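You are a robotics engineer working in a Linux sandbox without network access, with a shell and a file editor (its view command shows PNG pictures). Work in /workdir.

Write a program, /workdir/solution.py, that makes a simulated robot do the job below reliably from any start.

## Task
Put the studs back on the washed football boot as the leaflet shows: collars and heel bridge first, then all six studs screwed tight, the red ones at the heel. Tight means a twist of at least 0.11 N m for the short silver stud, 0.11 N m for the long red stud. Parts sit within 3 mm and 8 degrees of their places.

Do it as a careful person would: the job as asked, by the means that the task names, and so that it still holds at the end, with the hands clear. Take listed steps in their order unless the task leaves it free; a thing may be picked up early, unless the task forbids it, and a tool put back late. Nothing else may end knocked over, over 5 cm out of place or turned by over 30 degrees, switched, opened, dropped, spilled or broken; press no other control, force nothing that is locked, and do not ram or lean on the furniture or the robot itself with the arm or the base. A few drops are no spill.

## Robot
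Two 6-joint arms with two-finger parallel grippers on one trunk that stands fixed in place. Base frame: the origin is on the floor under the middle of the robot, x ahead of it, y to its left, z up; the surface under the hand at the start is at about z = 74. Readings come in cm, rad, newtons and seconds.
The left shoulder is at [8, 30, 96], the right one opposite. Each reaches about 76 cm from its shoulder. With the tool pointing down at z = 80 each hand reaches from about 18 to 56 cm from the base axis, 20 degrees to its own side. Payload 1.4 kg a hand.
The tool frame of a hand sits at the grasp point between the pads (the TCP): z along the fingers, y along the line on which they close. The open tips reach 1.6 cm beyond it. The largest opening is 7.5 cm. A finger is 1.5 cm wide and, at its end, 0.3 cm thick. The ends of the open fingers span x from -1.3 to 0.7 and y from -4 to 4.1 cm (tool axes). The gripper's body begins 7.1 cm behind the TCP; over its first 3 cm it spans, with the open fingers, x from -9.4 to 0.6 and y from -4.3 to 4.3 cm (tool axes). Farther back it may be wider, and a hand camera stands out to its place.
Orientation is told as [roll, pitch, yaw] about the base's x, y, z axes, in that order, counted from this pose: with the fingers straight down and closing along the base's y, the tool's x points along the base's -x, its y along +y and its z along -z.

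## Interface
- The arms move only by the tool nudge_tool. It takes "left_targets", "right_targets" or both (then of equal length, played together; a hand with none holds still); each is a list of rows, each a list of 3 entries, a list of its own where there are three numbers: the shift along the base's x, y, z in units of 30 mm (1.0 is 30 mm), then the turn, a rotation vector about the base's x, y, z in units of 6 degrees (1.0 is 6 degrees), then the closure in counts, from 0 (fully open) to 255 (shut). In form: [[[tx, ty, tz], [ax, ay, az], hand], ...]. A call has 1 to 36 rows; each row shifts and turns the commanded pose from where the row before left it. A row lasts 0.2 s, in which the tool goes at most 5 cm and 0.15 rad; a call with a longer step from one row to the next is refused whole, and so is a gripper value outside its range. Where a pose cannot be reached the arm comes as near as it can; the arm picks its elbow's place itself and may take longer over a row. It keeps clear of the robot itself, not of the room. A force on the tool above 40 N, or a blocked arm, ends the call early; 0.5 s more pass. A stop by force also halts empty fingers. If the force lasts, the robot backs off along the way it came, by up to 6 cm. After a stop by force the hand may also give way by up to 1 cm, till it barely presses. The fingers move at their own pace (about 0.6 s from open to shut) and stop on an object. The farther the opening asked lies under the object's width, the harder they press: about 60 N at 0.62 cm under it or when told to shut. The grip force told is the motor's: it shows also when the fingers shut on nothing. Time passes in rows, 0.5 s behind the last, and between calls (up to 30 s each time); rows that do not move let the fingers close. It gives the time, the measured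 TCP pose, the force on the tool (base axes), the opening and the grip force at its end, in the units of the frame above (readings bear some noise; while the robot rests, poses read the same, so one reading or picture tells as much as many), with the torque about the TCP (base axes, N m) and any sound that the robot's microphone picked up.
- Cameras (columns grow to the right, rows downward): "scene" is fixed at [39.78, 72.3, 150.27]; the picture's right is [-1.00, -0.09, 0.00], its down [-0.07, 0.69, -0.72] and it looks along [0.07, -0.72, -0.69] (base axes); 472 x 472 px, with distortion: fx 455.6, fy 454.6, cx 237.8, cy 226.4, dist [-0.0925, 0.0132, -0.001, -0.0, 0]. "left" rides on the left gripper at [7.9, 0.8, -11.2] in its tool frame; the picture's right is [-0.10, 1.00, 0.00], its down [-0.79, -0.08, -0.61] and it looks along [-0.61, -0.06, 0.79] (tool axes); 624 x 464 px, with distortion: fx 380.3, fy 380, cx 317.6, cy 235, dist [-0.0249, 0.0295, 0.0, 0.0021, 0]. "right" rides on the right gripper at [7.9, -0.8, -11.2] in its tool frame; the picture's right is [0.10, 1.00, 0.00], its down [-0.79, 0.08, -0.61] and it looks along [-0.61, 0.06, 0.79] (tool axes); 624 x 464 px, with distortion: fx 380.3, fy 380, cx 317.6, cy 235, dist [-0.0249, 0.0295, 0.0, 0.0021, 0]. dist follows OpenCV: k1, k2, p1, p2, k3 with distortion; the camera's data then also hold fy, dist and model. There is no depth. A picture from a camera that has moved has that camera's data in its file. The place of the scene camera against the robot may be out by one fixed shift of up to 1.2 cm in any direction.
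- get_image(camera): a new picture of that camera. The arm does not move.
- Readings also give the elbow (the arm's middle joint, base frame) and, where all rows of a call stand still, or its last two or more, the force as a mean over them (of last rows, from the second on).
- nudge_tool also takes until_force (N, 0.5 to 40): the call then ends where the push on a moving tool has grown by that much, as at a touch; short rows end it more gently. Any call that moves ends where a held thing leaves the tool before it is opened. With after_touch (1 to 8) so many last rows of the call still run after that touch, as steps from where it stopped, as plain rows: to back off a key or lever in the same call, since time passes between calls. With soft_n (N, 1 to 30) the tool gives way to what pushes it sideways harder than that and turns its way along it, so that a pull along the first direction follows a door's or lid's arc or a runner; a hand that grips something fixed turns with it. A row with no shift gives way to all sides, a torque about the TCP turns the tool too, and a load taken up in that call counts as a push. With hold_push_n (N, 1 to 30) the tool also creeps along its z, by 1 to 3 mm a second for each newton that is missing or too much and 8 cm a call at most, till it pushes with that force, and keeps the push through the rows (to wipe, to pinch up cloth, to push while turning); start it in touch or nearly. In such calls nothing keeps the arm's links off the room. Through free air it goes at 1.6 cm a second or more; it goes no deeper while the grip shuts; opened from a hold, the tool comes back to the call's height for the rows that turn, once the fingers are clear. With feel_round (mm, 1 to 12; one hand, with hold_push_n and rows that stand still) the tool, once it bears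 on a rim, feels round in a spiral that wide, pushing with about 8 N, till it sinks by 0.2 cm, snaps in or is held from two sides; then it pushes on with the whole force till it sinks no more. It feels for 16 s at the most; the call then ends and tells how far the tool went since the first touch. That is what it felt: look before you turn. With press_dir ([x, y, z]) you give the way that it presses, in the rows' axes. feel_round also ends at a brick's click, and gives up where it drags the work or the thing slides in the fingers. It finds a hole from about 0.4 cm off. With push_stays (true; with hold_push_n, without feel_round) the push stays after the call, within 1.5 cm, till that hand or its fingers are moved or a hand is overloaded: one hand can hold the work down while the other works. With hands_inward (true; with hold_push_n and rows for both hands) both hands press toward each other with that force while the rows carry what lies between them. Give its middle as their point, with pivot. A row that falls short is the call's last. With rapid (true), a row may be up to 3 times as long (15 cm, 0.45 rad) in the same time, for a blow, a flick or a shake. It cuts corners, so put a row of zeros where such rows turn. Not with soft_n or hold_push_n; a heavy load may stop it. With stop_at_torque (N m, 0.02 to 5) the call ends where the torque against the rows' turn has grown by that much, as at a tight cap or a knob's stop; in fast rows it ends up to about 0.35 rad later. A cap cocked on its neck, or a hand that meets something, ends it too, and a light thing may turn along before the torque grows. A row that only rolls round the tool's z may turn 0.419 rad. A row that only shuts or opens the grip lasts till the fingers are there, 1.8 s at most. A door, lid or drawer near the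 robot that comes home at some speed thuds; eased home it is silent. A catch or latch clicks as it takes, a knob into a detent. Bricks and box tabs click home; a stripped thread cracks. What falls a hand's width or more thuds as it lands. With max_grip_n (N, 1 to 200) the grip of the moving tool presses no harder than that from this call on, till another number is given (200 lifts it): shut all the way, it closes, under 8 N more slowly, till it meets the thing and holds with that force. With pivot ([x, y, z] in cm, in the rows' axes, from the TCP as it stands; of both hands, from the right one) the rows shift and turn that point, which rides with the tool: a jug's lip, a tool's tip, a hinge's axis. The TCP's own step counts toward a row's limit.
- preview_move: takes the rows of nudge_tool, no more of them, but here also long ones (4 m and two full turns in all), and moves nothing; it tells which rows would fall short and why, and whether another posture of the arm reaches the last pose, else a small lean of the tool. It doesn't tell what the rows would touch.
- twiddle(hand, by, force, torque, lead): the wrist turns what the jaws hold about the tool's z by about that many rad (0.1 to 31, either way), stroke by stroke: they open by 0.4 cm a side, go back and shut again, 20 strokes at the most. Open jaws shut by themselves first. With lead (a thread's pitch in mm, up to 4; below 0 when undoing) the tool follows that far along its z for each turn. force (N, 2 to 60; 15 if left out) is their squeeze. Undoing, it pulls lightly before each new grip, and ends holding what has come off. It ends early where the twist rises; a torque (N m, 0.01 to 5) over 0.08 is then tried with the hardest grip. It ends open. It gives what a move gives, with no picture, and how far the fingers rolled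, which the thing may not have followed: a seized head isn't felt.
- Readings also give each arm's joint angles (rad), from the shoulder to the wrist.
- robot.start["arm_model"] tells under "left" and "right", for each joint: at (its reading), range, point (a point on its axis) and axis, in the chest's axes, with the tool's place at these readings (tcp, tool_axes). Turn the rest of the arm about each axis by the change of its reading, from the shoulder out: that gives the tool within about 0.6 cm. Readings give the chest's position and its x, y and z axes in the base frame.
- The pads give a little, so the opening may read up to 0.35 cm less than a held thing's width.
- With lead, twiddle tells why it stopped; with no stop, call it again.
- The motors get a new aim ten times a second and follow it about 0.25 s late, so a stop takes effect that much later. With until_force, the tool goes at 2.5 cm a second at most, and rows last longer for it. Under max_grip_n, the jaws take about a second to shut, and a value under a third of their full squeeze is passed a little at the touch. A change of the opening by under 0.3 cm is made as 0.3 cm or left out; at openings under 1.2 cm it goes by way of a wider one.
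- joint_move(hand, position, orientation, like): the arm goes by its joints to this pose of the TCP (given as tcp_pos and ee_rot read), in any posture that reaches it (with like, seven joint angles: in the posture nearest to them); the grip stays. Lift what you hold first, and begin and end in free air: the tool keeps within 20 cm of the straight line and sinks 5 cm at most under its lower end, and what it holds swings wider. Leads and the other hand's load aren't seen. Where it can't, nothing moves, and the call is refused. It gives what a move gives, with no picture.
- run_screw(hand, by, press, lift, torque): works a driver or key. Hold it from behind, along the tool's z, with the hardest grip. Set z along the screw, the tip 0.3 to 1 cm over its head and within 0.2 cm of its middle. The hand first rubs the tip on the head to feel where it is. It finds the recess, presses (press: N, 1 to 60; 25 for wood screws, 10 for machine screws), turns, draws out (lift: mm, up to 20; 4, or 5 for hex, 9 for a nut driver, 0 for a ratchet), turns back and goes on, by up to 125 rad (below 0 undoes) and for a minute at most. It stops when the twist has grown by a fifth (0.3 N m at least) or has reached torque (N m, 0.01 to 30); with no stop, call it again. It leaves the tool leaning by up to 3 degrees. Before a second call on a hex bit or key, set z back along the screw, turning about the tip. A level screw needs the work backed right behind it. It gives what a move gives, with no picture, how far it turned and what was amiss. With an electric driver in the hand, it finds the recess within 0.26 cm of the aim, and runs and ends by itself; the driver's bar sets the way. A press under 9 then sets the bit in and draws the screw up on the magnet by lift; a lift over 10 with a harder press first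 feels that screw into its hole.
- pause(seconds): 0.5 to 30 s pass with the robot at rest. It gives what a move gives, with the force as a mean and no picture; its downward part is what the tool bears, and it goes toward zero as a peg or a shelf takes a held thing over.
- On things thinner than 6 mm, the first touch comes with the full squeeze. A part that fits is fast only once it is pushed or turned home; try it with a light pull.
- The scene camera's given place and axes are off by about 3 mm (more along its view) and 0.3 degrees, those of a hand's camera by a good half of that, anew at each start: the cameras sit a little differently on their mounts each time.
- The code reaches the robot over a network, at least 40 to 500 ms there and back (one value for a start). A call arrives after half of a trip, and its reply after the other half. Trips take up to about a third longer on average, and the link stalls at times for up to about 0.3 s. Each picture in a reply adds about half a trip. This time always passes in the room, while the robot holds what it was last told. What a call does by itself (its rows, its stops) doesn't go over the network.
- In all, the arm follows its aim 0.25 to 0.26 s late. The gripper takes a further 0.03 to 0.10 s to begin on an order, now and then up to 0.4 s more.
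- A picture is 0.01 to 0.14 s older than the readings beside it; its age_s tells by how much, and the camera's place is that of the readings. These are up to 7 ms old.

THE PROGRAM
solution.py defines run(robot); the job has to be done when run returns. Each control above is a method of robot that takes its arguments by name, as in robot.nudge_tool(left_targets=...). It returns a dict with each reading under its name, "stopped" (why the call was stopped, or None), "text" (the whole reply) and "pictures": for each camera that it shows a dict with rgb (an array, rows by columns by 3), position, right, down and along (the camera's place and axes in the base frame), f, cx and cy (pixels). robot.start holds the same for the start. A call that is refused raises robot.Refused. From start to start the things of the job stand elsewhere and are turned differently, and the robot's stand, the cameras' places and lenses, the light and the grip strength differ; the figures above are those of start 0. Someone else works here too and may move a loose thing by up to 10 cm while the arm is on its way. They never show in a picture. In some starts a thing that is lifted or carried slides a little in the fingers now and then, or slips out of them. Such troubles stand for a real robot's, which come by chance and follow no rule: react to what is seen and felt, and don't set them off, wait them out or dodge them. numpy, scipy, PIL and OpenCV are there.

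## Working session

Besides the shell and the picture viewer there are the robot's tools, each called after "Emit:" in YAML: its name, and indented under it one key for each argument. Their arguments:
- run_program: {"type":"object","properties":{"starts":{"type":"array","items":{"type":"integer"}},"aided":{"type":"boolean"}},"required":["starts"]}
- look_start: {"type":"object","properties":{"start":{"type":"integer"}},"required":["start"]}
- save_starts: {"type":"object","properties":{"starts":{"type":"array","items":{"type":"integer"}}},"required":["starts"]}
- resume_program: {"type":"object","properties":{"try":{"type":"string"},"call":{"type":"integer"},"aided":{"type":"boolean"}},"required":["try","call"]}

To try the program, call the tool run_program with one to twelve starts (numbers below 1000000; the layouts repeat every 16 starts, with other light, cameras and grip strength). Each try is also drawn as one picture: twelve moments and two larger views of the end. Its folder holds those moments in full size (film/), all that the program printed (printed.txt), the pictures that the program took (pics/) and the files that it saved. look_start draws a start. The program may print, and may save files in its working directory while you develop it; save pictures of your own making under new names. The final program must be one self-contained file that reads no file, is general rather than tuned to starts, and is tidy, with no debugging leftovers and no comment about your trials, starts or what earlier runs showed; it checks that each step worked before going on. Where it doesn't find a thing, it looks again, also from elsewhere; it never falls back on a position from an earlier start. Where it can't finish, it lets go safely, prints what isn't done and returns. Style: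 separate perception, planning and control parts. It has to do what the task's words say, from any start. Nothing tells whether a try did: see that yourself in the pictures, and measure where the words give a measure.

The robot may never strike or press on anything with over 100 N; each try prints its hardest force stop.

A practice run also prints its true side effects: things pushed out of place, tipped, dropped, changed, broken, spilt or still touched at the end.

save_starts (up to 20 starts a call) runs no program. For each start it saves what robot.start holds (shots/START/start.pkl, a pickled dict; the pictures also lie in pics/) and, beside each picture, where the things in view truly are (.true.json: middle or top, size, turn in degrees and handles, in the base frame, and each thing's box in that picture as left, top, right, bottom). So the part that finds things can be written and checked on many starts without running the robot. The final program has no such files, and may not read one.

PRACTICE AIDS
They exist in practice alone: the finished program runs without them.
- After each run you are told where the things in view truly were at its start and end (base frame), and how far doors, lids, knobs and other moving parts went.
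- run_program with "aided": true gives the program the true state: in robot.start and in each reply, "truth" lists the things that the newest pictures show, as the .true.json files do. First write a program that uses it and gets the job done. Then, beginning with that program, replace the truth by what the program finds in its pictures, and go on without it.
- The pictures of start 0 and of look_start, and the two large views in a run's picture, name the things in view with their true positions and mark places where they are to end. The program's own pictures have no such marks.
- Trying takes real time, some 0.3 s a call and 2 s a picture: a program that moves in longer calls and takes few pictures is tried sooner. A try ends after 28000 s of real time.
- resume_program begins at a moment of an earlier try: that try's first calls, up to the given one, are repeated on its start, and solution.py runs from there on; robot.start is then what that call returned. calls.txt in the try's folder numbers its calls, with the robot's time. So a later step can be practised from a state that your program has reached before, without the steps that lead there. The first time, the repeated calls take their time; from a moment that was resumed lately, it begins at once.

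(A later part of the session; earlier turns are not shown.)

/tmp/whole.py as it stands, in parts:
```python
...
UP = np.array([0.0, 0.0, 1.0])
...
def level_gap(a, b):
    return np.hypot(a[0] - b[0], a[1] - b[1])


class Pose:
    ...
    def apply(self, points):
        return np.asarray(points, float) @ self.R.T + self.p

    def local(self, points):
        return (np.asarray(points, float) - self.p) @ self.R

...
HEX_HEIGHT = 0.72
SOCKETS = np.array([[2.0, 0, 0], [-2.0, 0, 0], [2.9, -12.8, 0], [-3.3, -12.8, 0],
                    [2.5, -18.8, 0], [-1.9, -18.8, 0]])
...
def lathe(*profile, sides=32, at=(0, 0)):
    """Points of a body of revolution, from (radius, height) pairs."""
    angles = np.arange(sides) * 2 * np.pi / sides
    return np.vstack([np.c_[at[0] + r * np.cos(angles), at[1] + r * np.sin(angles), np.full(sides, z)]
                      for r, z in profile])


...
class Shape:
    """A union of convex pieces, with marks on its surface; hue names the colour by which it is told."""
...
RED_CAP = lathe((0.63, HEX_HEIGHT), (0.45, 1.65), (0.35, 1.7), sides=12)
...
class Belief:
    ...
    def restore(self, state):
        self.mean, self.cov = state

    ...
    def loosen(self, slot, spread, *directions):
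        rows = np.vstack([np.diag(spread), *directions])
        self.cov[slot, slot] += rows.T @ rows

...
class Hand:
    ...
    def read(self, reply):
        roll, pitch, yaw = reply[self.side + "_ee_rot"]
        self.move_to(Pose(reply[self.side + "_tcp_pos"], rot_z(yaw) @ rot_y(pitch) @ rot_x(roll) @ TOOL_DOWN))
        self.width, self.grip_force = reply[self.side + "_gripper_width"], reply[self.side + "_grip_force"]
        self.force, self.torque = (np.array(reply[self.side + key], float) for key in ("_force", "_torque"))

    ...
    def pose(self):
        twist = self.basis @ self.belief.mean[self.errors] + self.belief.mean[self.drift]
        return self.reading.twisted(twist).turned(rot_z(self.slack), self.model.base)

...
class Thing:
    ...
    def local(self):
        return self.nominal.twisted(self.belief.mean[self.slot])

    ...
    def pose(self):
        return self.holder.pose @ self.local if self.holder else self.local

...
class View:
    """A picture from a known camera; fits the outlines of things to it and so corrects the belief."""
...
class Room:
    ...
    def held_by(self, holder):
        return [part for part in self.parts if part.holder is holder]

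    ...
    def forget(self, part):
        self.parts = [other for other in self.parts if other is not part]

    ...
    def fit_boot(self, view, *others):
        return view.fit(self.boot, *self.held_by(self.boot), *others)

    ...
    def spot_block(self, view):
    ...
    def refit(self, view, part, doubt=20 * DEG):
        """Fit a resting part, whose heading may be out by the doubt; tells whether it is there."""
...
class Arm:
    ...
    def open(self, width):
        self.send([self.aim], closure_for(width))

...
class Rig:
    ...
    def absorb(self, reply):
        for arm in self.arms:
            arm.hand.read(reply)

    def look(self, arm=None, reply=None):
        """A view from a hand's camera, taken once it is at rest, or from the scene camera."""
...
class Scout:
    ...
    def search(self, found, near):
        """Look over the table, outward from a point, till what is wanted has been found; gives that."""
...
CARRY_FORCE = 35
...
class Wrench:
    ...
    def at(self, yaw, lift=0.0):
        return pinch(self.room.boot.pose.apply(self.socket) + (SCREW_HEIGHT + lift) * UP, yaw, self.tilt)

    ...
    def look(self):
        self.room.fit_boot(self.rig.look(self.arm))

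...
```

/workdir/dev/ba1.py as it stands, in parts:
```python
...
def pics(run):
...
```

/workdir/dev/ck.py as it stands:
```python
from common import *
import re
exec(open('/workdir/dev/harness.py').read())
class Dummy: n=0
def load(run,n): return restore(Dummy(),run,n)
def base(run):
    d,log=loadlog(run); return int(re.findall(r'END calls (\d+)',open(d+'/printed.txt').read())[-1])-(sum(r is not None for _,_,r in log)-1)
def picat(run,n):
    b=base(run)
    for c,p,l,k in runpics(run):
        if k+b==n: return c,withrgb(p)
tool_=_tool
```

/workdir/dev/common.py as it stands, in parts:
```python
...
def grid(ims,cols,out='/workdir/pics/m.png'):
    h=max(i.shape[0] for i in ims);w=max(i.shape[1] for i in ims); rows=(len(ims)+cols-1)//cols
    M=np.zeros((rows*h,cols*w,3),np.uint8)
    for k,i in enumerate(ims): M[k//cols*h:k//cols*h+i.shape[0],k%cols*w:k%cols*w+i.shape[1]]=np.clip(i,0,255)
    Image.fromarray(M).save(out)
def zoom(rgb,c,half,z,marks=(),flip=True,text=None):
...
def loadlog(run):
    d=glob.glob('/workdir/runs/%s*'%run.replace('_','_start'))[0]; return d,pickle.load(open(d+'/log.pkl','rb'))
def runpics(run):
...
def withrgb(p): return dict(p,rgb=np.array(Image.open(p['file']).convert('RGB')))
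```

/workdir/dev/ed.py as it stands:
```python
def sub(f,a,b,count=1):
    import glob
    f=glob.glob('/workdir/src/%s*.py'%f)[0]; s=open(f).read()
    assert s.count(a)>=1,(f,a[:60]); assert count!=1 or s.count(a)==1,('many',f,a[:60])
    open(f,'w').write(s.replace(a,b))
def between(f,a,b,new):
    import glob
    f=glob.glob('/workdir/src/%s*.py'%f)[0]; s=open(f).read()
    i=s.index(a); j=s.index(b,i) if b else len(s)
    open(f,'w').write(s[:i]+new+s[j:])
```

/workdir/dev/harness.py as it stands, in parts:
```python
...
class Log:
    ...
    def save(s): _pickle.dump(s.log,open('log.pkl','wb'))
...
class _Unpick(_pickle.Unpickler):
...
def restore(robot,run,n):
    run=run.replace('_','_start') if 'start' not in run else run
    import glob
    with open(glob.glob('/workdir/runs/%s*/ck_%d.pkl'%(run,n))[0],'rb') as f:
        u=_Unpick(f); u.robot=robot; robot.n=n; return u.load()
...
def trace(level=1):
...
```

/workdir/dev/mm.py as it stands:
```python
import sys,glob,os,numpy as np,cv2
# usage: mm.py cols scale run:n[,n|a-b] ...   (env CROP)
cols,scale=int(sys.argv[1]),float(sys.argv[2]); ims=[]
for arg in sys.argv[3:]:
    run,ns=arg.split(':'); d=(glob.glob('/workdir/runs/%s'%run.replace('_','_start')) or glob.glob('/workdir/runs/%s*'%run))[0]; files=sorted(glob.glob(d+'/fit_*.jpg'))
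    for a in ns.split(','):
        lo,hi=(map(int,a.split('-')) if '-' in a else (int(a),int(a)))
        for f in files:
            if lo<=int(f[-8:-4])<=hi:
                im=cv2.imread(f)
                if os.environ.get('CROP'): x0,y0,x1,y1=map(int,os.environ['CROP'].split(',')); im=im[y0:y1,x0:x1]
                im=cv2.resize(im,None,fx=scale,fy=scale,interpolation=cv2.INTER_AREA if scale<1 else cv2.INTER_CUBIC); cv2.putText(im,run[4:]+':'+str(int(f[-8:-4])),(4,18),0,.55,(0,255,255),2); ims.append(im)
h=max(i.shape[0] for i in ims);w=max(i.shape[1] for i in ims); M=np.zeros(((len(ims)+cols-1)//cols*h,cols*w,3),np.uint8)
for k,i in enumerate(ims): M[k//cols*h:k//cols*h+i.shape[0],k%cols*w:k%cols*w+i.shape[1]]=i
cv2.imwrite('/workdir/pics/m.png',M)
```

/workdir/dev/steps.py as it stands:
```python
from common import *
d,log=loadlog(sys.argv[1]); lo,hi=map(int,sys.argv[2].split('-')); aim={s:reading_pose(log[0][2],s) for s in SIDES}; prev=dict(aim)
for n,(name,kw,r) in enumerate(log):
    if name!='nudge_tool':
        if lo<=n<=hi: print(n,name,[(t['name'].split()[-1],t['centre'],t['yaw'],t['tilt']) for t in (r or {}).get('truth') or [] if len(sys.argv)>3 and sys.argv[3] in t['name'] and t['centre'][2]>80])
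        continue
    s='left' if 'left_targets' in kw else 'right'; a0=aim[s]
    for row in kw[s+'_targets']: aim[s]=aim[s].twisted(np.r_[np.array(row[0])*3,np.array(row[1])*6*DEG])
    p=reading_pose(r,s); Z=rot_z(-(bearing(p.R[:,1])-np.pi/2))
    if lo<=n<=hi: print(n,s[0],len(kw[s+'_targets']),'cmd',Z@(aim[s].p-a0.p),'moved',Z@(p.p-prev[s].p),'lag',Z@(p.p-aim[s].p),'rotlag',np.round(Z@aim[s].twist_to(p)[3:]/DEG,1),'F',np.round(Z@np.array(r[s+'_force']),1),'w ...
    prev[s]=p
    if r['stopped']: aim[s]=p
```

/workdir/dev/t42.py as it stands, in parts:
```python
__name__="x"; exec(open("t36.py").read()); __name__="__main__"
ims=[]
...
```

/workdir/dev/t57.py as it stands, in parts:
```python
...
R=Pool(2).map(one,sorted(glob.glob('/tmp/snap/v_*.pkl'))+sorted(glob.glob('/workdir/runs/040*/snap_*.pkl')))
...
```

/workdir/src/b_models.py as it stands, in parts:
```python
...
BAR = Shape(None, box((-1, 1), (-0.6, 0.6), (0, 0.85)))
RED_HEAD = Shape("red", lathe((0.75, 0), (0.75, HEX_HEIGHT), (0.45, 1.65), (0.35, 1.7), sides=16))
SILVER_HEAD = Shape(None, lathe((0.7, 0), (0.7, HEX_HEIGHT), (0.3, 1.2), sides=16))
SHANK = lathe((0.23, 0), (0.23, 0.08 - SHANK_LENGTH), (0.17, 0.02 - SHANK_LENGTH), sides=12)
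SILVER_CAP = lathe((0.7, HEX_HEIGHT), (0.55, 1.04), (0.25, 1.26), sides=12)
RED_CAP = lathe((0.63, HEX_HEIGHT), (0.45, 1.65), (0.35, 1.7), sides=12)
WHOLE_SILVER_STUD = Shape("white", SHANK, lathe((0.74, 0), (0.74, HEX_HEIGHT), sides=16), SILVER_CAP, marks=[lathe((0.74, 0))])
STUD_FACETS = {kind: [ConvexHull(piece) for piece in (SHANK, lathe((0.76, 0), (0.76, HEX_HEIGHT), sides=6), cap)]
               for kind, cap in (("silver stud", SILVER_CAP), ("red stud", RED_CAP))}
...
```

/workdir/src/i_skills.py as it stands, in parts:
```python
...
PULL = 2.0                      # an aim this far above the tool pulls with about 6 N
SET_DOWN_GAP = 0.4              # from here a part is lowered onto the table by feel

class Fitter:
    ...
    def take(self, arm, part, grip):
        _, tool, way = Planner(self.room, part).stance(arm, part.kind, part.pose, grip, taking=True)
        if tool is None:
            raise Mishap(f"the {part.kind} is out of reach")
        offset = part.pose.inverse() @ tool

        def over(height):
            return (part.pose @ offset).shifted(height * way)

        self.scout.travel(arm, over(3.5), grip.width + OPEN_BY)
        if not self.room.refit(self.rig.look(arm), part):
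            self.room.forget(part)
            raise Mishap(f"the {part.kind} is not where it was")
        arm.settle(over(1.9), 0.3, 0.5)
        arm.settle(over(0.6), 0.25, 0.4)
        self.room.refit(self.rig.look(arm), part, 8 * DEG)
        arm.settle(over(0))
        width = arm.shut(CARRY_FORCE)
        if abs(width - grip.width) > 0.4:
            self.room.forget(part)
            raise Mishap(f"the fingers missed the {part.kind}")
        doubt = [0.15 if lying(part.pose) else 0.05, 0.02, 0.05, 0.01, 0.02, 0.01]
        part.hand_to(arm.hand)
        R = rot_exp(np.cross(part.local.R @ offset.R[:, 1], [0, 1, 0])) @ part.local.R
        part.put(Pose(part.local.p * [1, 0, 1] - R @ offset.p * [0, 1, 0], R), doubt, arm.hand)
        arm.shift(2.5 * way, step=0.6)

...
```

```bash
cd /workdir/dev; python steps.py 044_246 934-948 | cut -c1-200; grep -B14 "^953  shut" ../runs/044_start246/trace.txt | cut -c1-200; cat pb.py | head -60; ls
```

```text
934 l 3 cmd [-0.06  0.08  0.08] moved [-0.2   0.02  0.09] lag [-0.08  0.06  0.07] rotlag [-0.3 -0.8 -0.7] F [-1.1  0.1  0.1] w 1.35 
935 l 3 cmd [-0.04  0.1   0.13] moved [-0.18  0.1   0.16] lag [-0.23  0.04  0.11] rotlag [-0.7 -0.6  1.1] F [ 1.9 -0.4 -0.3] w 1.35 
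936 l 3 cmd [-0.04  0.13  0.16] moved [-0.08  0.18  0.15] lag [-0.27  0.    0.1 ] rotlag [-0.6 -0.3  0.2] F [-0.8 -1.3 -1. ] w 1.48 
937 l 1 cmd [ 0.  0. -0.] moved [0.04 0.02 0.  ] lag [-0.22  0.03  0.1 ] rotlag [-0.6 -0.4  0.2] F [1.1 0.4 1. ] w 2.86 
938 l 4 cmd [0. 0. 3.] moved [-0.07 -0.09  2.74] lag [-0.29 -0.07 -0.16] rotlag [-0.5 -0.4 -0. ] F [ 0.6  1.3 -1.4] w 2.86 
939 l 8 cmd [  2.68 -20.88   2.46] moved [  2.72 -21.07   2.65] lag [-0.21 -0.03  0.03] rotlag [-0.6 -0.6 -0.7] F [-4.   3.2 -3.6] w 2.86 
940 l 4 cmd [ 2.77 -7.3  -8.  ] moved [ 2.76 -7.16 -7.77] lag [-0.22  0.12  0.26] rotlag [-0.6 -0.5 -0.5] F [-3.2  3.   0.7] w 7.49 
941 get_image []
942 l 4 cmd [10.75 -0.13 -0.87] moved [10.72 -0.05 -0.95] lag [-0.27  0.13  0.18] rotlag [-0.4 -0.5 -0.1] F [-5.8  1.3 -0.5] w 7.49 
943 l 6 cmd [ 6.35  4.55 -8.  ] moved [ 6.52  4.17 -7.8 ] lag [-0.1  -0.25  0.38] rotlag [-0.3 -0.9 -0.5] F [ 6.3 -1.5  0.6] w 3.09 
944 get_image []
945 l 4 cmd [ 0.23  0.29 -1.99] moved [ 0.19  0.39 -2.05] lag [-0.14 -0.15  0.32] rotlag [-0.5 -1.  -0.4] F [-4.7  0.6  1.4] w 3.09 
946 l 4 cmd [ 0.09  0.07 -1.19] moved [ 0.14  0.04 -0.99] lag [-0.08 -0.18  0.52] rotlag [-0.6 -0.8 -0.4] F [1.4 0.  1.4] w 3.09 
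947 get_image []
948 l 3 cmd [-0.08 -0.01 -0.82] moved [ 0.1   0.08 -0.67] lag [ 0.1  -0.09  0.67] rotlag [-0.6 -1.4 -0.3] F [ 5.8 -1.4 -0.1] w 3.09 
929  fit br0.66 br0.57
938 tight ([39.0, 41.6, 90.6], -11.0, 0) strokes 19 -0.1 +0.1 +0.1 -0.0 +0.1 +0.0 -0.1 +0.0 -0.0 +0.1 -0.0 +0.1 -0.1 +0.0 -0.1 -0.1 -0.0 -0.0 -0.1 :: 1.30 |911 z-0.0 1.30 1.30 1.30 1.30 1.30 1.30 1.30
938 CHECKPOINT Step(kind='red stud', socket=array([-2.,  0.,  0.])) t=1590
938 choose 0.97 left red stud [66.33 15.71 75.98] grip [65.74 15.49 77.82] y20 t40 to [36.86 39.12 90.89]
938  route l 2 [47.9  14.04 89.96] y6 t30
941  fit wo0.98
941  fit wo1.00 | re0.88
941  refit True red stud [66.3  15.73 75.99] h20
941 choose 0.97 left red stud [66.3  15.73 75.99] grip [65.71 15.51 77.82] y20 t40 to [36.86 39.13 90.91]
941  route l 2 [65.68 15.83 81.32] y-10 t40
944  fit wo0.94 | re1.00
944  refit True red stud [66.31 15.73 75.99] h20
947  fit wo0.67 | re1.00
947  refit True red stud [66.32 15.73 75.99] h20
953  shut l p [65.79 15.76 77.96] lag [0.56 0.05 1.05] F [-3.9  1.2  1.2] w 1.3
exec(open("/workdir/dev/ck.py").read())
class Playback:
    Refused=RuntimeError
    def __init__(s,run):
        d,s.log=loadlog(run); s.start=dict(s.log[0][2]); s.k=0
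        s.start['pictures']={c:withrgb(dict(p,file=d+'/pics/000_%s.png'%c)) for c,p in s.start['pictures'].items()}
        s.pics={n:p for c,p,l,n in runpics(run)}
    def __getattr__(s,name):
        def call(**kw):
            s.k+=1; nm,kw0,r=s.log[s.k]; assert nm==name,(s.k,nm,name)
            return dict(r,pictures={kw['camera']:withrgb(s.pics[s.k])}) if name=='get_image' else r
        return call
def snap(name,obj):
    with open('/tmp/snap/%s.pkl'%name,'wb') as f: _Pick(f).dump(obj)
def unsnap(path):
    with open(path,'rb') as f: u=_Unpick(f); u.robot=None; return u.load()
_r.py
ba1.py
ba2.py
base0.py
build.sh
ck.py
common.py
drop.py
ed.py
full.py
geo.py
harness.py
kin.py
lib1.py
lying.py
mfit.py
mm.py
mont.py
pb.py
playback.py
playback2.py
probe.py
rawm.py
replay.py
res.py
resume.sh
scan.sh
sock0.py
steps.py
t1.py
t10.py
t11.py
t12.py
t13.py
t14.py
t15.py
t16.py
t17.py
t18.py
t19.py
t2.py
t20.py
t21.py
t22.py
t23.py
t24.py
t25.py
t26.py
t27.py
t28.py
t29.py
t3.py
t30.py
t31.py
t32.py
t33.py
t34.py
t35.py
t36.py
t37.py
t38.py
t39.py
t4.py
t40.py
t41.py
t42.py
t43.py
t44.py
t45.py
t46.py
t47.py
t48.py
t49.py
t5.py
t50.py
t51.py
t52.py
t53.py
t54.py
t55.py
t56.py
t57.py
t58.py
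t59.py
t6.py
t60.py
t61.py
t62.py
t63.py
t64.py
t65.py
t7.py
t8.py
t9.py
tips.py
tips2.py
x1.py
x2.py
x3.py
x4.py
x5.py
x6.py
x7.py
x8.py
```

```bash
cd /workdir/dev; cat ck.py; sed -n 40,80p common.py; cat > t66.py <<'EOF'
exec(open("/workdir/dev/ck.py").read())
import re,multiprocessing as mp
VAR=sys.argv[1] if len(sys.argv)>1 else ''
def one(d):
    run=d.split('/')[-1].replace('start',''); _,log=loadlog(run); pics={n:p for c,p,l,n in runpics(run)}
    T=open(d+'/trace.txt').read().split('\n'); out=[]
    cks=[(int(l.split()[0]),'red' if 'red' in l else 'silver') for l in T if 'CHECKPOINT Step' in l and 'stud' in l]
    for ck,kind in cks:
        seg=[l for l in T if l and l.split()[0].isdigit() and int(l.split()[0])>=ck]
        k=next((i for i,l in enumerate(seg) if 'lowered' in l),None)
        if k is None: continue
        seg=seg[:k+1]
        if any('study' in l or 'MISHAP' in l for l in seg[1:]) or sum('CHECK' in l for l in seg)>1: continue
        ch=[l for l in seg if 'choose' in l][-1]; at=np.array(re.search(r'\[([^\]]*)\]',ch)[1].split(),float)
        if at[2]<75.5: continue
        shut=int(next(l for l in seg if ' shut' in l).split()[0]); end=int(seg[-1].split()[0])
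        job=restore(None,d.split('/')[-1],ck) if 0 else load_ck(run,ck)
        rig,room=job.rig,job.room; arm=[a for a in rig.arms if a.side in ch][0]; first=True; res=[]
        part=min(room.held_by(room.block),key=lambda p:level_gap(p.pose.p,at))
        for n in range(ck+1,end):
            nm,kw,r=log[n]
            if nm!='get_image':
                rig.absorb(r)
                if n==shut:
                    pred=arm.hand.pose.local(part.pose.p); R=arm.hand.pose.R; lag=float(re.search(r'lag \[([^\]]*)\]',next(l for l in seg if ' shut' in l))[1].split()[2])
                    tip=arm.hand.pose.apply([[0.6,0,1.56],[-0.37,0,1.56]])[:,2].min()-76
                    ahead=arm.ahead; room.forget(part)
            elif not (log[n+1][0]=='pause'):
                v=rig.look(arm,dict(pictures={arm.side:withrgb(pics[n])}))
                if n<shut:
                    if first: room.spot_block(v); first=False
                    room.refit(v,part)
                else:
                    room.fit_boot(v)
                    t=[t for t in r['truth'] if kind in t['name'] and t['centre'][2]>91.3]
                    if t: res.append(arm.hand.pose.local(np.array(t[0]['centre'])-(0.3 if kind=='red' else 0.03)*UP))
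        if res:
            e=R@(np.mean(res,axis=0)-pred); out.append((run,ck,kind,len([p for p in room.held_by(room.block) if 'red' in p.kind]),e@ahead,e[2],tip,lag))
    return out
def load_ck(run,n):
    with open(glob.glob('/workdir/runs/%s*/ck_%d.pkl'%(run.replace('_','_start'),n))[0],'rb') as f:
        u=_Unpick(f); u.robot=None; return u.load()
if __name__=='__main__':
    with mp.Pool(2) as P: rows=sum(P.map(one,[d for d in sorted(glob.glob('/workdir/runs/04[134]_start*'))]),[])
    for key in (('silver',2),('red',1),('red',0)):
        v=[r for r in rows if r[2:4]==key]; a=np.array([r[4:] for r in v])
        print(key,len(v),'stud true-believed ahead mean %.2f sd %.2f max %.2f | up mean %.2f sd %.2f max %.2f'%(a[:,0].mean(),a[:,0].std(),np.abs(a[:,0]).max(),a[:,1].mean(),a[:,1].std(),np.abs(a[:,1]).max()))
        for r in sorted(v,key=lambda r:-r[-1])[:5]: print('    %s %d ahead %.2f up %.2f tip %.2f lag %.2f'%(*r[:2],*r[4:]))
EOF
time python t66.py
```

```text
from common import *
import re
exec(open('/workdir/dev/harness.py').read())
class Dummy: n=0
def load(run,n): return restore(Dummy(),run,n)
def base(run):
    d,log=loadlog(run); return int(re.findall(r'END calls (\d+)',open(d+'/printed.txt').read())[-1])-(sum(r is not None for _,_,r in log)-1)
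def picat(run,n):
    b=base(run)
    for c,p,l,k in runpics(run):
        if k+b==n: return c,withrgb(p)
tool_=_tool
        p=np.array([f(a,b) for a,b in zip(x,y)]); cv2.polylines(im,[p],False,c,1,cv2.LINE_AA)
        for u in p: cv2.circle(im,tuple(u),2,c,-1)
    cv2.putText(im,title,(40,12),0,.4,(0,0,0)); return im
def loadlog(run):
    d=glob.glob('/workdir/runs/%s*'%run.replace('_','_start'))[0]; return d,pickle.load(open(d+'/log.pkl','rb'))
def runpics(run):
    d,log=loadlog(run); files=sorted(glob.glob(d+'/pics/*.png'),key=lambda f:int(os.path.basename(f).split('_')[0])); files=[f for f in files if not os.path.basename(f).startswith('000')]
    files=files[len(files)-sum(name=='get_image' for name,_,_ in log):]
    out=[];n=-1;k=0
    for name,kw,r in log:
        if r is not None: n+=1
        if r and 'left_tcp_pos' in r: last=r
        if name=='get_image':
            out.append((kw['camera'],dict(r['pictures'][kw['camera']],file=files[k]),last,n)); k+=1
    return out
def withrgb(p): return dict(p,rgb=np.array(Image.open(p['file']).convert('RGB')))multiprocessing.pool.RemoteTraceback: 
"""
Traceback (most recent call last):
  File "/workdir/dev/t66.py", line 29, in one
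    v=rig.look(arm,dict(pictures={arm.side:withrgb(pics[n])}))
  File "/tmp/whole.py", line 1540, in look
    self.absorb(self.robot.pause(seconds=1.0))
                ^^^^^^^^^^^^^^^^
AttributeError: 'NoneType' object has no attribute 'pause'
"""

The above exception was the direct cause of the following exception:

Traceback (most recent call last):
  File "/workdir/dev/t66.py", line 44, in <module>
    with mp.Pool(2) as P: rows=sum(P.map(one,[d for d in sorted(glob.glob('/workdir/runs/04[134]_start*'))]),[])
                                   ~~~~~^^^^^^^^^^^^^^^^^^^^^^^^^^^^^^^^^^^^^^^^^^^^^^^^^^^^^^^^^^^^^^^^^^^^
AttributeError: 'NoneType' object has no attribute 'pause'

real	4m8.368s
user	8m6.619s
sys	0m1.978s
```

```bash
cd /workdir/dev; python - <<'EOF'
s=open('t66.py').read()
s=s.replace("""                v=rig.look(arm,dict(pictures={arm.side:withrgb(pics[n])}))""","""                if n>shut and os.path.exists(cache): continue
                rep=dict(pictures={arm.side:withrgb(pics[n])}); rig.robot=Same(rep,log[n-1][2])
                v=rig.look(arm,rep)""")
s=s.replace("""first=True; res=[]""","""first=True; res=[]; cache='/tmp/held_%s_%d.npy'%(run,ck)""")
s=s.replace("""        if res:
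""","""        if res: np.save(cache,res)
        if os.path.exists(cache):
            res=np.load(cache)
""")
s=s.replace("""def load_ck""","""class Same:
    def __init__(s,a,b): s.a,s.b=a,b
    def pause(s,**k): return s.b
    def get_image(s,**k): return s.a
def load_ck""")
s=s.replace("for ck,kind in cks:","for ck,kind in cks:\n        if VAR and kind!=VAR: continue")
s=s.replace("a=np.array([r[4:] for r in v])","a=np.array([r[4:] for r in v])\n        if not v: continue")
open('t66.py','w').write(s)
EOF
export OMP_NUM_THREADS=1 OPENBLAS_NUM_THREADS=1; time python t66.py
```

```text
('silver', 2) 134 stud true-believed ahead mean -0.04 sd 0.65 max 1.42 | up mean 0.05 sd 0.09 max 0.30
    041_209 360 ahead 0.93 up 0.22 tip 0.26 lag 0.58
    041_214 358 ahead -0.77 up 0.09 tip 0.20 lag 0.58
    041_214 224 ahead -0.63 up 0.13 tip 0.18 lag 0.47
    041_215 547 ahead 1.09 up 0.08 tip 0.23 lag 0.46
    041_209 214 ahead 0.83 up 0.30 tip 0.26 lag 0.45
('red', 1) 37 stud true-believed ahead mean -0.09 sd 0.72 max 1.55 | up mean 0.15 sd 0.12 max 0.50
    041_212 955 ahead -0.13 up 0.50 tip 0.58 lag 0.79
    044_246 801 ahead -0.93 up 0.04 tip 0.18 lag 0.64
    041_209 816 ahead 1.05 up 0.28 tip 0.15 lag 0.53
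    041_214 764 ahead -1.01 up 0.11 tip 0.25 lag 0.51
    041_215 828 ahead 0.95 up 0.28 tip 0.17 lag 0.45
('red', 0) 32 stud true-believed ahead mean -0.14 sd 0.70 max 1.59 | up mean 0.16 sd 0.11 max 0.43
    044_246 938 ahead -1.59 up 0.11 tip 0.38 lag 1.05
    044_233 948 ahead 0.00 up 0.28 tip 0.27 lag 0.83
    041_209 954 ahead 0.93 up 0.34 tip 0.20 lag 0.77
    041_218 954 ahead -0.79 up 0.24 tip 0.20 lag 0.54
    043_227 930 ahead -0.62 up 0.11 tip 0.12 lag 0.49
real	1m27.894s
user	2m38.088s
sys	0m1.344s
```

```bash
cd /workdir/dev; rm /tmp/held_*; python - <<'EOF'
s=open('t66.py').read()
s=s.replace("""res.append(arm.hand.pose.local(np.array(t[0]['centre'])-(0.3 if kind=='red' else 0.03)*UP))""","""res.append(arm.hand.pose.local(tobelief(room,log,n,np.array(t[0]['centre'])-(0.3 if kind=='red' else 0.03)*UP)))""")
s=s.replace("""def load_ck""","""def tobelief(room,log,n,p):
    seen={t['centre'][0]+1j*t['centre'][1] for nm,kw,r in log[max(n-150,0):n+150] if nm=='get_image' for t in r['truth'] if ('collar' in t['name'] or 'bridge' in t['name']) and abs(t['centre'][2]-89.8)<0.05}
    B=room.boot.pose.apply(np.vstack([SOCKETS[2:],[[0,0,0]]])); B=B[:,0]+1j*B[:,1]
    A=np.array(list(seen)); Bm=B[np.abs(A[:,None]-B).argmin(axis=1)]
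    rot=np.sum((Bm-Bm.mean())*np.conj(A-A.mean())); rot/=abs(rot)
    z=Bm.mean()+rot*(p[0]+1j*p[1]-A.mean()); return np.array([z.real,z.imag,p[2]+room.boot.pose.p[2]-89.3])
def load_ck""")
open('t66.py','w').write(s)
EOF
export OMP_NUM_THREADS=1 OPENBLAS_NUM_THREADS=1; time python t66.py
```

```text
('silver', 2) 134 stud true-believed ahead mean -0.10 sd 0.09 max 0.35 | up mean 0.09 sd 0.06 max 0.23
    041_209 360 ahead -0.18 up 0.17 tip 0.26 lag 0.58
    041_214 358 ahead -0.06 up 0.12 tip 0.20 lag 0.58
    041_214 224 ahead -0.03 up 0.11 tip 0.18 lag 0.47
    041_215 547 ahead -0.12 up 0.05 tip 0.23 lag 0.46
    041_209 214 ahead -0.15 up 0.23 tip 0.26 lag 0.45
('red', 1) 37 stud true-believed ahead mean -0.23 sd 0.14 max 0.77 | up mean 0.19 sd 0.09 max 0.63
    041_212 955 ahead -0.48 up 0.63 tip 0.58 lag 0.79
    044_246 801 ahead -0.18 up 0.11 tip 0.18 lag 0.64
    041_209 816 ahead -0.21 up 0.21 tip 0.15 lag 0.53
    041_214 764 ahead -0.38 up 0.18 tip 0.25 lag 0.51
    041_215 828 ahead -0.16 up 0.28 tip 0.17 lag 0.45
('red', 0) 32 stud true-believed ahead mean -0.38 sd 0.14 max 0.84 | up mean 0.20 sd 0.08 max 0.35
    044_246 938 ahead -0.84 up 0.22 tip 0.38 lag 1.05
    044_233 948 ahead -0.68 up 0.28 tip 0.27 lag 0.83
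    041_209 954 ahead -0.42 up 0.25 tip 0.20 lag 0.77
    041_218 954 ahead -0.38 up 0.29 tip 0.20 lag 0.54
    043_227 930 ahead -0.28 up 0.09 tip 0.12 lag 0.49
real	1m29.957s
user	2m41.452s
sys	0m1.593s
```

```bash
cd /workdir/dev; cat > /tmp/e.py <<'EOF'
from ed import *
sub('b','''RED_HEAD = Shape("red", lathe((0.75, 0), (0.75, HEX_HEIGHT), (0.45, 1.65), (0.35, 1.7), sides=16))
''','')
sub('b','''RED_CAP = lathe((0.63, HEX_HEIGHT), (0.45, 1.65), (0.35, 1.7), sides=12)
''','''RED_CAP = lathe((0.63, HEX_HEIGHT), (0.45, 1.65), (0.35, 1.7), sides=12)
RED_HEAD = Shape("red", lathe((0.72, 0), (0.72, HEX_HEIGHT), sides=16), RED_CAP)
''')
EOF
PYTHONPATH=.:$PYTHONPATH python /tmp/e.py; export OMP_NUM_THREADS=1 OPENBLAS_NUM_THREADS=1; time python t66.py; python mm.py 1 1 044_246:947-947; python - <<'EOF'
from PIL import Image
import glob
from common import *
ims=[]
for run,ns in (('044_246',(944,947,960)),('044_233',(953,956)),('041_209',(959,962))):
    P={n:p for c,p,l,n in runpics(run)}
    for n in ns:
        if n in P:
            rgb=withrgb(P[n])['rgb']; r,g=rgb[...,0].astype(int),rgb[...,1].astype(int)
            m=(r-g>0.5*(r+20)).astype(np.uint8); k,l,s,c=cv2.connectedComponentsWithStats(m); j=1+s[1:,4].argmax()
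            ims.append(zoom(rgb,c[j],40,5,text='%s %d'%(run,n)))
grid(ims,4)
EOF
```

```text
('silver', 2) 134 stud true-believed ahead mean -0.10 sd 0.09 max 0.34 | up mean 0.09 sd 0.06 max 0.23
    041_209 360 ahead -0.19 up 0.19 tip 0.28 lag 0.58
    041_214 358 ahead -0.06 up 0.12 tip 0.20 lag 0.58
    041_214 224 ahead -0.03 up 0.12 tip 0.19 lag 0.47
    041_215 547 ahead -0.13 up 0.05 tip 0.24 lag 0.46
    041_209 214 ahead -0.14 up 0.23 tip 0.26 lag 0.45
('red', 1) 37 stud true-believed ahead mean -0.22 sd 0.14 max 0.77 | up mean 0.20 sd 0.09 max 0.63
    041_212 955 ahead -0.48 up 0.63 tip 0.58 lag 0.79
    044_246 801 ahead -0.19 up 0.13 tip 0.20 lag 0.64
    041_209 816 ahead -0.21 up 0.22 tip 0.15 lag 0.53
    041_214 764 ahead -0.40 up 0.20 tip 0.26 lag 0.51
    041_215 828 ahead -0.18 up 0.29 tip 0.18 lag 0.45
('red', 0) 32 stud true-believed ahead mean -0.37 sd 0.14 max 0.80 | up mean 0.20 sd 0.08 max 0.36
    044_246 938 ahead -0.80 up 0.22 tip 0.38 lag 1.05
    044_233 948 ahead -0.65 up 0.28 tip 0.27 lag 0.83
    041_209 954 ahead -0.43 up 0.26 tip 0.21 lag 0.77
    041_218 954 ahead -0.40 up 0.29 tip 0.20 lag 0.54
    043_227 930 ahead -0.25 up 0.09 tip 0.12 lag 0.49
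real	0m48.822s
user	1m26.954s
sys	0m1.142s
```

View /workdir/pics/m.png

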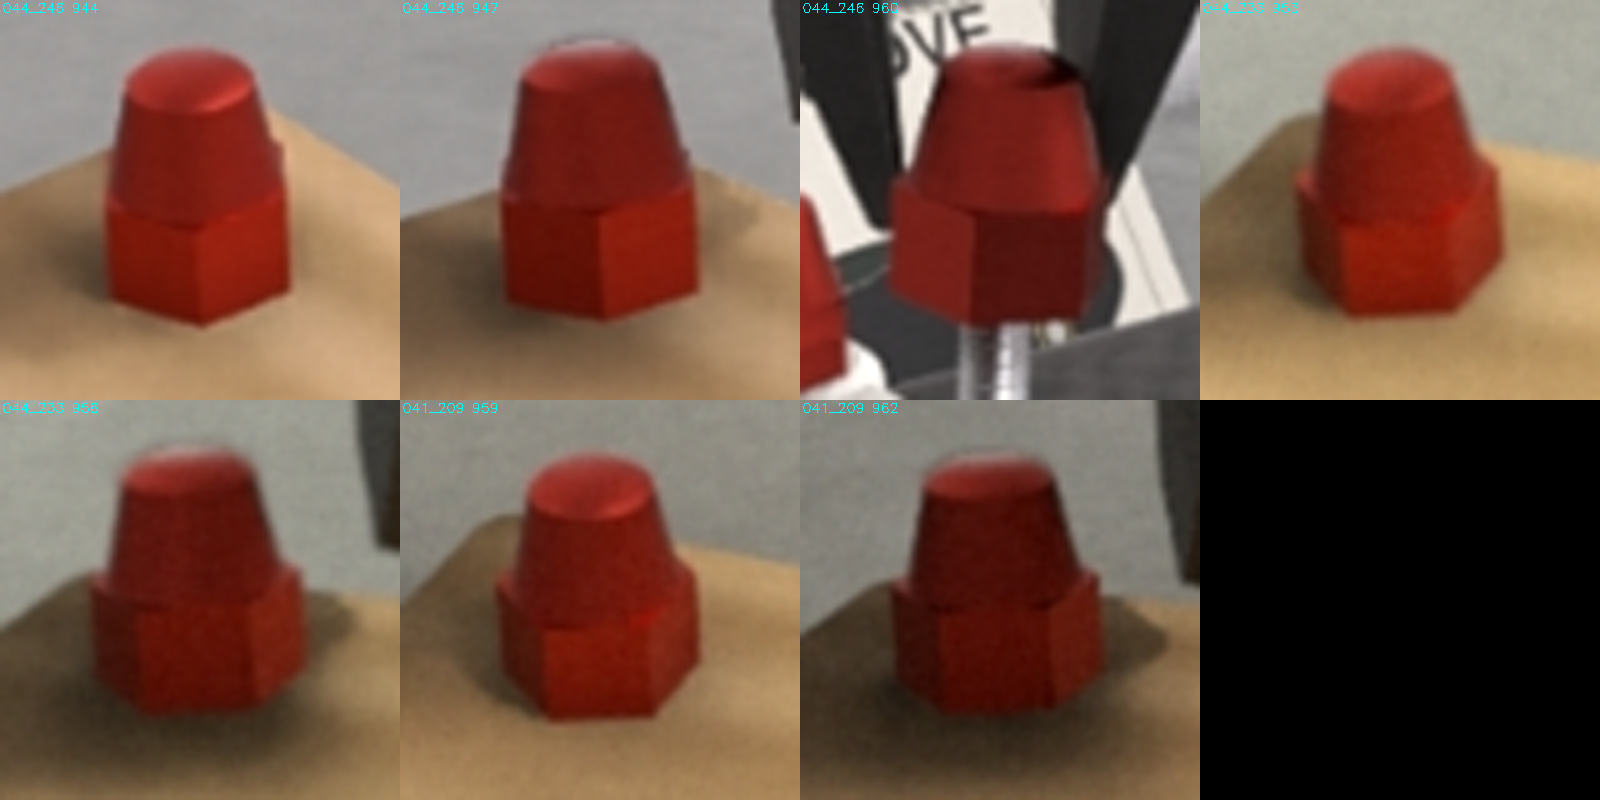

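```bash
cd /workdir/dev; python - <<'EOF'
s=open('t66.py').read()
s=s.replace("def one(d):","exec(os.environ.get('PATCH',''))\ndef one(d):")
s=s.replace("[:5]: print","[:int(os.environ.get('TOP',0))]: print")
open('t66.py','w').write(s)
EOF
export OMP_NUM_THREADS=1 OPENBLAS_NUM_THREADS=1
cat > /tmp/p1.py <<'EOF'
_et=View.edge_terms
def et(self,thing,part,reach):
    t=_et(self,thing,part,reach)
    if t:
        s={'red':SR,'wood':SW}.get(part[0].hue,0)*self.picture.focal[0]/np.linalg.norm(thing.pose.p-self.camera.pose.p)
        t=(t[0],t[1],t[2]+s*s,t[3])
    return t
View.edge_terms=et
EOF
for v in "0.05;SW=0" "0.2;SW=0" "0.2;SW=0.1"; do echo "SR=$v"; PATCH="SR=$v;exec(open('/tmp/p1.py').read())" python t66.py; done
```

```text
SR=0.05;SW=0
('silver', 2) 134 stud true-believed ahead mean -0.11 sd 0.09 max 0.35 | up mean 0.10 sd 0.06 max 0.23
('red', 1) 37 stud true-believed ahead mean -0.23 sd 0.14 max 0.77 | up mean 0.21 sd 0.09 max 0.63
('red', 0) 32 stud true-believed ahead mean -0.39 sd 0.15 max 0.83 | up mean 0.21 sd 0.08 max 0.40
SR=0.2;SW=0
('silver', 2) 134 stud true-believed ahead mean -0.11 sd 0.09 max 0.35 | up mean 0.10 sd 0.06 max 0.23
('red', 1) 37 stud true-believed ahead mean -0.23 sd 0.14 max 0.77 | up mean 0.21 sd 0.09 max 0.63
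('red', 0) 32 stud true-believed ahead mean -0.39 sd 0.15 max 0.83 | up mean 0.21 sd 0.08 max 0.40
SR=0.2;SW=0.1
('silver', 2) 134 stud true-believed ahead mean -0.13 sd 0.10 max 0.37 | up mean 0.11 sd 0.07 max 0.26
('red', 1) 36 stud true-believed ahead mean -0.28 sd 0.14 max 0.71 | up mean 0.24 sd 0.10 max 0.66
('red', 0) 32 stud true-believed ahead mean -0.44 sd 0.15 max 0.83 | up mean 0.22 sd 0.10 max 0.53
```

```bash
cd /workdir/dev; python - <<'EOF'
s=open('t66.py').read()
s=s.replace("        part=min(room","        if 'LOOSE' in globals(): room.belief.loosen(room.block.slot,[LOOSE,LOOSE,0,0,0,LOOSE/8])\n        part=min(room")
open('t66.py','w').write(s)
EOF
export OMP_NUM_THREADS=1 OPENBLAS_NUM_THREADS=1
TOP=3 PATCH="LOOSE=0.5" python t66.py;  PATCH="LOOSE=0.5;SR=0.05;SW=0;exec(open('/tmp/p1.py').read())" python t66.py
```

```text
('silver', 2) 134 stud true-believed ahead mean -0.08 sd 0.08 max 0.31 | up mean 0.09 sd 0.06 max 0.23
    041_209 360 ahead -0.17 up 0.18 tip 0.27 lag 0.58
    041_214 358 ahead -0.03 up 0.11 tip 0.19 lag 0.58
    041_214 224 ahead -0.03 up 0.13 tip 0.19 lag 0.47
('red', 1) 35 stud true-believed ahead mean -0.12 sd 0.10 max 0.30 | up mean 0.18 sd 0.06 max 0.29
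    044_246 801 ahead -0.10 up 0.11 tip 0.17 lag 0.64
    041_209 816 ahead -0.22 up 0.22 tip 0.16 lag 0.53
    041_214 764 ahead -0.26 up 0.16 tip 0.23 lag 0.51
('red', 0) 34 stud true-believed ahead mean -0.21 sd 0.12 max 0.45 | up mean 0.18 sd 0.09 max 0.37
    044_246 938 ahead -0.30 up 0.10 tip 0.25 lag 1.05
    044_233 948 ahead -0.10 up 0.16 tip 0.15 lag 0.83
    041_212 955 ahead -0.45 up 0.37 tip 0.32 lag 0.79
('silver', 2) 134 stud true-believed ahead mean -0.09 sd 0.08 max 0.32 | up mean 0.09 sd 0.06 max 0.24
('red', 1) 35 stud true-believed ahead mean -0.13 sd 0.10 max 0.31 | up mean 0.19 sd 0.06 max 0.30
('red', 0) 34 stud true-believed ahead mean -0.22 sd 0.14 max 0.59 | up mean 0.19 sd 0.09 max 0.39
```

```bash
cd /workdir/dev; export OMP_NUM_THREADS=1 OPENBLAS_NUM_THREADS=1
grep -h -A0 " took 1\.[1-4]" ../runs/04[134]*/trace.txt | awk '{print $3}' | sort | uniq -c | tr '\n' ';'; echo
for top in "(0.45,1.6),(0.3,1.64)" "(0.45,1.52),(0.3,1.58)"; do echo $top; PATCH="LOOSE=0.5;RED_HEAD.__init__('red',lathe((0.72, 0), (0.72, HEX_HEIGHT), sides=16),lathe((0.63, HEX_HEIGHT),$top,sides=12))" python t66.py; done
```

```text
    260 ;      1 1.25;     22 1.27;     29 1.28;     68 1.29;     44 1.3;      2 1.39;      3 1.4;      5 1.41;      4 1.42;      9 1.43;     15 1.44;     10 1.45;     22 1.46;     17 1.47;     10 1.48;
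(0.45,1.6),(0.3,1.64)
('silver', 2) 134 stud true-believed ahead mean -0.06 sd 0.08 max 0.29 | up mean 0.07 sd 0.06 max 0.22
('red', 1) 35 stud true-believed ahead mean -0.11 sd 0.09 max 0.28 | up mean 0.14 sd 0.06 max 0.25
('red', 0) 34 stud true-believed ahead mean -0.20 sd 0.13 max 0.45 | up mean 0.15 sd 0.09 max 0.35
(0.45,1.52),(0.3,1.58)
('silver', 2) 134 stud true-believed ahead mean -0.05 sd 0.08 max 0.26 | up mean 0.05 sd 0.06 max 0.21
('red', 1) 35 stud true-believed ahead mean -0.12 sd 0.10 max 0.31 | up mean 0.10 sd 0.06 max 0.22
('red', 0) 34 stud true-believed ahead mean -0.21 sd 0.12 max 0.45 | up mean 0.14 sd 0.10 max 0.35
```

```bash
cd /workdir/dev; cat > /tmp/e.py <<'EOF'
from ed import *
sub('b','''(0.45, 1.65), (0.35, 1.7), sides=12)''','''(0.45, 1.6), (0.3, 1.65), sides=12)''')
sub('i','''        width = arm.shut(CARRY_FORCE)
''','''        width = arm.shut(CARRY_FORCE)
        if part.holder:
            self.rig.belief.loosen(part.holder.slot, BLOCK_DRAG)
''')
sub('i','''SET_DOWN_GAP = 0.4 ''','''BLOCK_DRAG = [0.4, 0.4, 0, 0, 0, 0.05]      # how far the block may move when a stud is drawn from it
SET_DOWN_GAP = 0.4 ''')
EOF
PYTHONPATH=.:$PYTHONPATH python /tmp/e.py; grep -v "  fit" ../runs/044_start254/trace.txt | awk '$1>=625 && $1<=830' | cut -c1-200
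```

```text
671 tight ([48.0, 3.0, 90.3], -169.0, 0) strokes 19 -0.0 -0.2 -0.2 +0.0 -0.2 +0.1 -0.0 -0.1 -0.1 -0.1 -0.1 -0.1 -0.0 -0.0 -0.1 -0.0 -0.2 -0.1 -0.1 :: 1.28 |644 z-0.2 1.28 1.28 1.28 1.28 1.28 1.28 1.28
671 CHECKPOINT Step(kind='silver stud', socket=array([ -3.3, -12.8,   0. ])) t=1194
671  route r 2 [ 17.47 -46.38 100.  ] y-55 t4
675 study [49.3  22.49 89.27] leaf 0.98 [44.38 -6.5  74.  ] [('red', 47, -11), ('red', 49, -7), ('sil', 48, -20)]
675 choose 0.72 right silver stud [ 48.13 -19.56  74.67] grip [ 47.34 -19.71  75.89] y11 t33 to [34.47  1.73 74.67]
675  route r 1 [ 42.36 -20.23  87.44] y14 t10
677  refit True silver stud [ 48.1  -19.11  74.67] h-167
677  route r 1 [ 43.87 -19.45  82.44] y15 t20
679  refit True silver stud [ 48.09 -19.24  74.67] h-179
679 choose 0.72 right silver stud [ 48.09 -19.24  74.67] grip [ 47.29 -19.25  75.89] y1 t33 to [34.44  1.7  74.67]
679  route r 1 [ 47.29 -19.25  79.39] y1 t33
681  refit True silver stud [ 48.08 -19.23  74.67] h-175
684  refit True silver stud [ 48.07 -19.22  74.67] h-175
686  shut r p [ 47.2  -19.25  75.87] lag [0.17 0.23 0.13] F [-0.2 -0.2  0. ] w 1.46
687 took 1.46 [-0.05  0.    0.02]
687  route r 3 [34.44  0.84 79.27] y90 t33
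691  agree 0.46
693  agree 0.39
700 lowered [ 0.24 -0.25  0.18] r p [34.68  1.07 76.05] lag [0.29 0.59 0.84] F [-2.3  0.   3.2] w 1.46
703 choose 0.72 left silver stud [34.68  2.31 74.67] grip [34.68  1.54 75.85] y-90 t-10 to [46.07  9.63 90.78]
703  route r 2 [ 17.47 -46.38 100.  ] y-55 t4
705  route l 1 [30.38  4.84 87.49] y-45 t10
707  refit False silver stud [35.54  1.53 74.67] h-215
707  route l 1 [ 17.47  46.38 100.  ] y55 t4
709 study [49.24 22.47 89.27] leaf 0.98 [44.29 -6.55 74.  ] [('red', 46, -11), ('red', 49, -7)]
709  route l 1 [28.36  7.32 90.99] y-44 t10
711 study [49.22 22.47 89.27] leaf 0.98 [44.28 -6.55 74.  ] [('red', 46, -11), ('red', 49, -7)]
711  route l 1 [33.71 12.45 90.99] y-31 t10
713 study [49.22 22.47 89.27] leaf 0.98 [44.28 -6.55 74.  ] [('red', 46, -11), ('red', 49, -7)]
713  route l 1 [22.94 11.95 92.12] y-45 t-0
715 study [49.22 22.47 89.27] leaf 0.98 [44.28 -6.55 74.  ] [('red', 46, -11), ('red', 49, -7)]
715  route l 1 [33.16 -1.45 89.34] y-48 t20
717 study [49.26 22.47 89.27] leaf 0.98 [44.27 -6.61 74.  ] [('red', 46, -11), ('red', 49, -8)]
717  route l 1 [25.06 -1.17 90.99] y-82 t10
719 study [49.25 22.47 89.26] leaf 0.98 [44.26 -6.61 74.  ] [('red', 46, -11), ('red', 49, -8)]
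719  route l 1 [ 17.47  46.38 100.  ] y55 t4
720  route r 1 [ 44.84 -12.59  89.31] y23 t20
722 study [49.24 22.45 89.27] leaf 0.98 [44.23 -6.63 74.  ] [('red', 46, -11), ('red', 49, -8)]
722  route r 1 [ 17.47 -46.38 100.  ] y-55 t4
723  route l 1 [32.94 26.9  90.99] y-5 t10
725 study [49.24 22.46 89.27] leaf 0.98 [44.23 -6.63 74.  ] [('red', 46, -11), ('red', 49, -8)]
725  route l 1 [23.21 23.71 92.12] y32 t-0
727 study [49.24 22.46 89.27] leaf 0.98 [44.23 -6.63 74.  ] [('red', 46, -11), ('red', 49, -8)]
727  route l 1 [ 17.47  46.38 100.  ] y55 t4
728  route r 1 [ 33.04 -26.97  90.94] y5 t10
730 study [49.24 22.46 89.27] leaf 0.98 [44.23 -6.63 74.  ] [('red', 46, -11), ('red', 49, -8)]
730  route r 1 [ 23.23 -30.15  92.06] y48 t-0
732 study [49.24 22.46 89.27] leaf 0.98 [44.23 -6.63 74.  ] [('red', 46, -11), ('red', 49, -8)]
732  route r 1 [ 17.47 -46.38 100.  ] y-55 t4
733  route l 1 [43.41 26.92 96.32] y-4 t10
735 study [49.22 22.47 89.27] leaf 0.98 [44.21 -6.61 74.  ] [('red', 46, -11), ('red', 49, -8)]
735  route l 1 [ 47.99  15.17 100.93] y-18 t20
737 study [49.21 22.47 89.27] leaf 0.98 [44.21 -6.61 74.  ] [('red', 46, -11), ('red', 49, -8)]
737  route l 1 [ 17.47  46.38 100.  ] y55 t4
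738  route r 1 [ 44.23 -26.95  89.31] y4 t20
740 study [49.21 22.47 89.27] leaf 0.98 [44.21 -6.61 74.  ] [('red', 46, -11), ('red', 49, -8)]
740  route r 1 [ 48.79 -14.99  87.56] y18 t40
742 study [49.22 22.47 89.27] leaf 0.98 [44.22 -6.62 74.  ] [('red', 46, -11), ('red', 49, -8)]
742  route r 1 [ 17.47 -46.38 100.  ] y-55 t4
743  route l 1 [ 47.1   27.25 100.93] y-3 t20
745 study [49.21 22.48 89.27] leaf 0.98 [44.22 -6.61 74.  ] [('red', 46, -11), ('red', 49, -8)]
745  route l 1 [33.93 41.11 90.99] y23 t10
747 study [49.21 22.48 89.27] leaf 0.98 [44.22 -6.61 74.  ] [('red', 46, -11), ('red', 49, -8)]
747  route l 1 [23.43 41.48 92.12] y36 t-0
749 study [49.21 22.48 89.27] leaf 0.98 [44.22 -6.61 74.  ] [('red', 46, -11), ('red', 49, -8)]
749  route l 1 [ 17.47  46.38 100.  ] y55 t4
750  route r 1 [ 53.65 -27.03  84.71] y3 t40
752 study [49.21 22.48 89.27] leaf 0.98 [44.22 -6.61 74.  ] [('red', 46, -11), ('red', 49, -8)]
752  route r 1 [ 17.47 -46.38 100.  ] y-55 t4
753  route l 1 [44.85 41.07 89.34] y17 t20
755 study [49.21 22.48 89.27] leaf 0.98 [44.22 -6.61 74.  ] [('red', 46, -11), ('red', 49, -8)]
755  route l 1 [51.18 39.95 91.02] y13 t30
757 study [49.21 22.48 89.27] leaf 0.98 [44.22 -6.61 74.  ] [('red', 46, -11), ('red', 49, -8)]
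757 MISHAP no silver stud is to be seen within reach  
758  route l 1 [ 17.47  46.38 100.  ] y55 t4
760 study [49.22 22.48 89.27] leaf 0.98 [44.22 -6.61 74.  ] [('red', 46, -11), ('red', 49, -8), ('sil', 35, 2)]
760 CHECKPOINT Step(kind='silver stud', socket=array([ -3.3, -12.8,   0. ])) t=1363
760 choose 0.73 right silver stud [35.12  1.59 74.67] grip [35.13  2.36 75.85] y89 t-10 to [46.03  9.65 90.77]
760  route r 1 [29.71 -2.75 86.35] y48 t20
762  refit True silver stud [35.41  2.39 74.67] h-102
762  route r 1 [32.35 -0.35 82.44] y47 t20
764  refit True silver stud [35.25  2.46 74.67] h-90
764 choose 0.72 left silver stud [35.25  2.46 74.67] grip [35.25  1.69 75.85] y-90 t-10 to [46.05  9.65 90.77]
764  route r 1 [ 17.47 -46.38 100.  ] y-55 t4
765  route l 2 [35.25  1.69 79.35] y-90 t-10
768  refit True silver stud [35.05  2.4  74.67] h-86
771  refit True silver stud [35.02  2.41 74.67] h-86
774  shut l p [35.01  1.59 75.81] lag [-0.    0.1   0.05] F [ 1.1 -2.   0.8] w 1.48
775 took 1.46 [ 0.05 -0.   -0.03]
775  route l 3 [45.06 10.23 95.18] y-29 t80
779  agree 0.88
782  agree 0.80
794 lowered [-0.02  0.05 -0.12] l p [45.08 10.28 91.45] lag [0.17 0.07 0.84] F [-4.   1.8  6.2] w 1.46
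795  agree 0.94
799 catches True l p [45.81 10.81 91.72] lag [ 0.07 -0.02 -1.76] F [ 3.9 -3.  -6.8] w 1.44
802 started ([46.6, 9.0, 90.8], 5.0, 0)
802 sweep left 0.94 [ 33.    33.09 -86.91]
802 sweep right 0.90 [ 58.  104.7 -15.3]
802  route l 2 [46.05 10.1  95.63] y-87 t33
```

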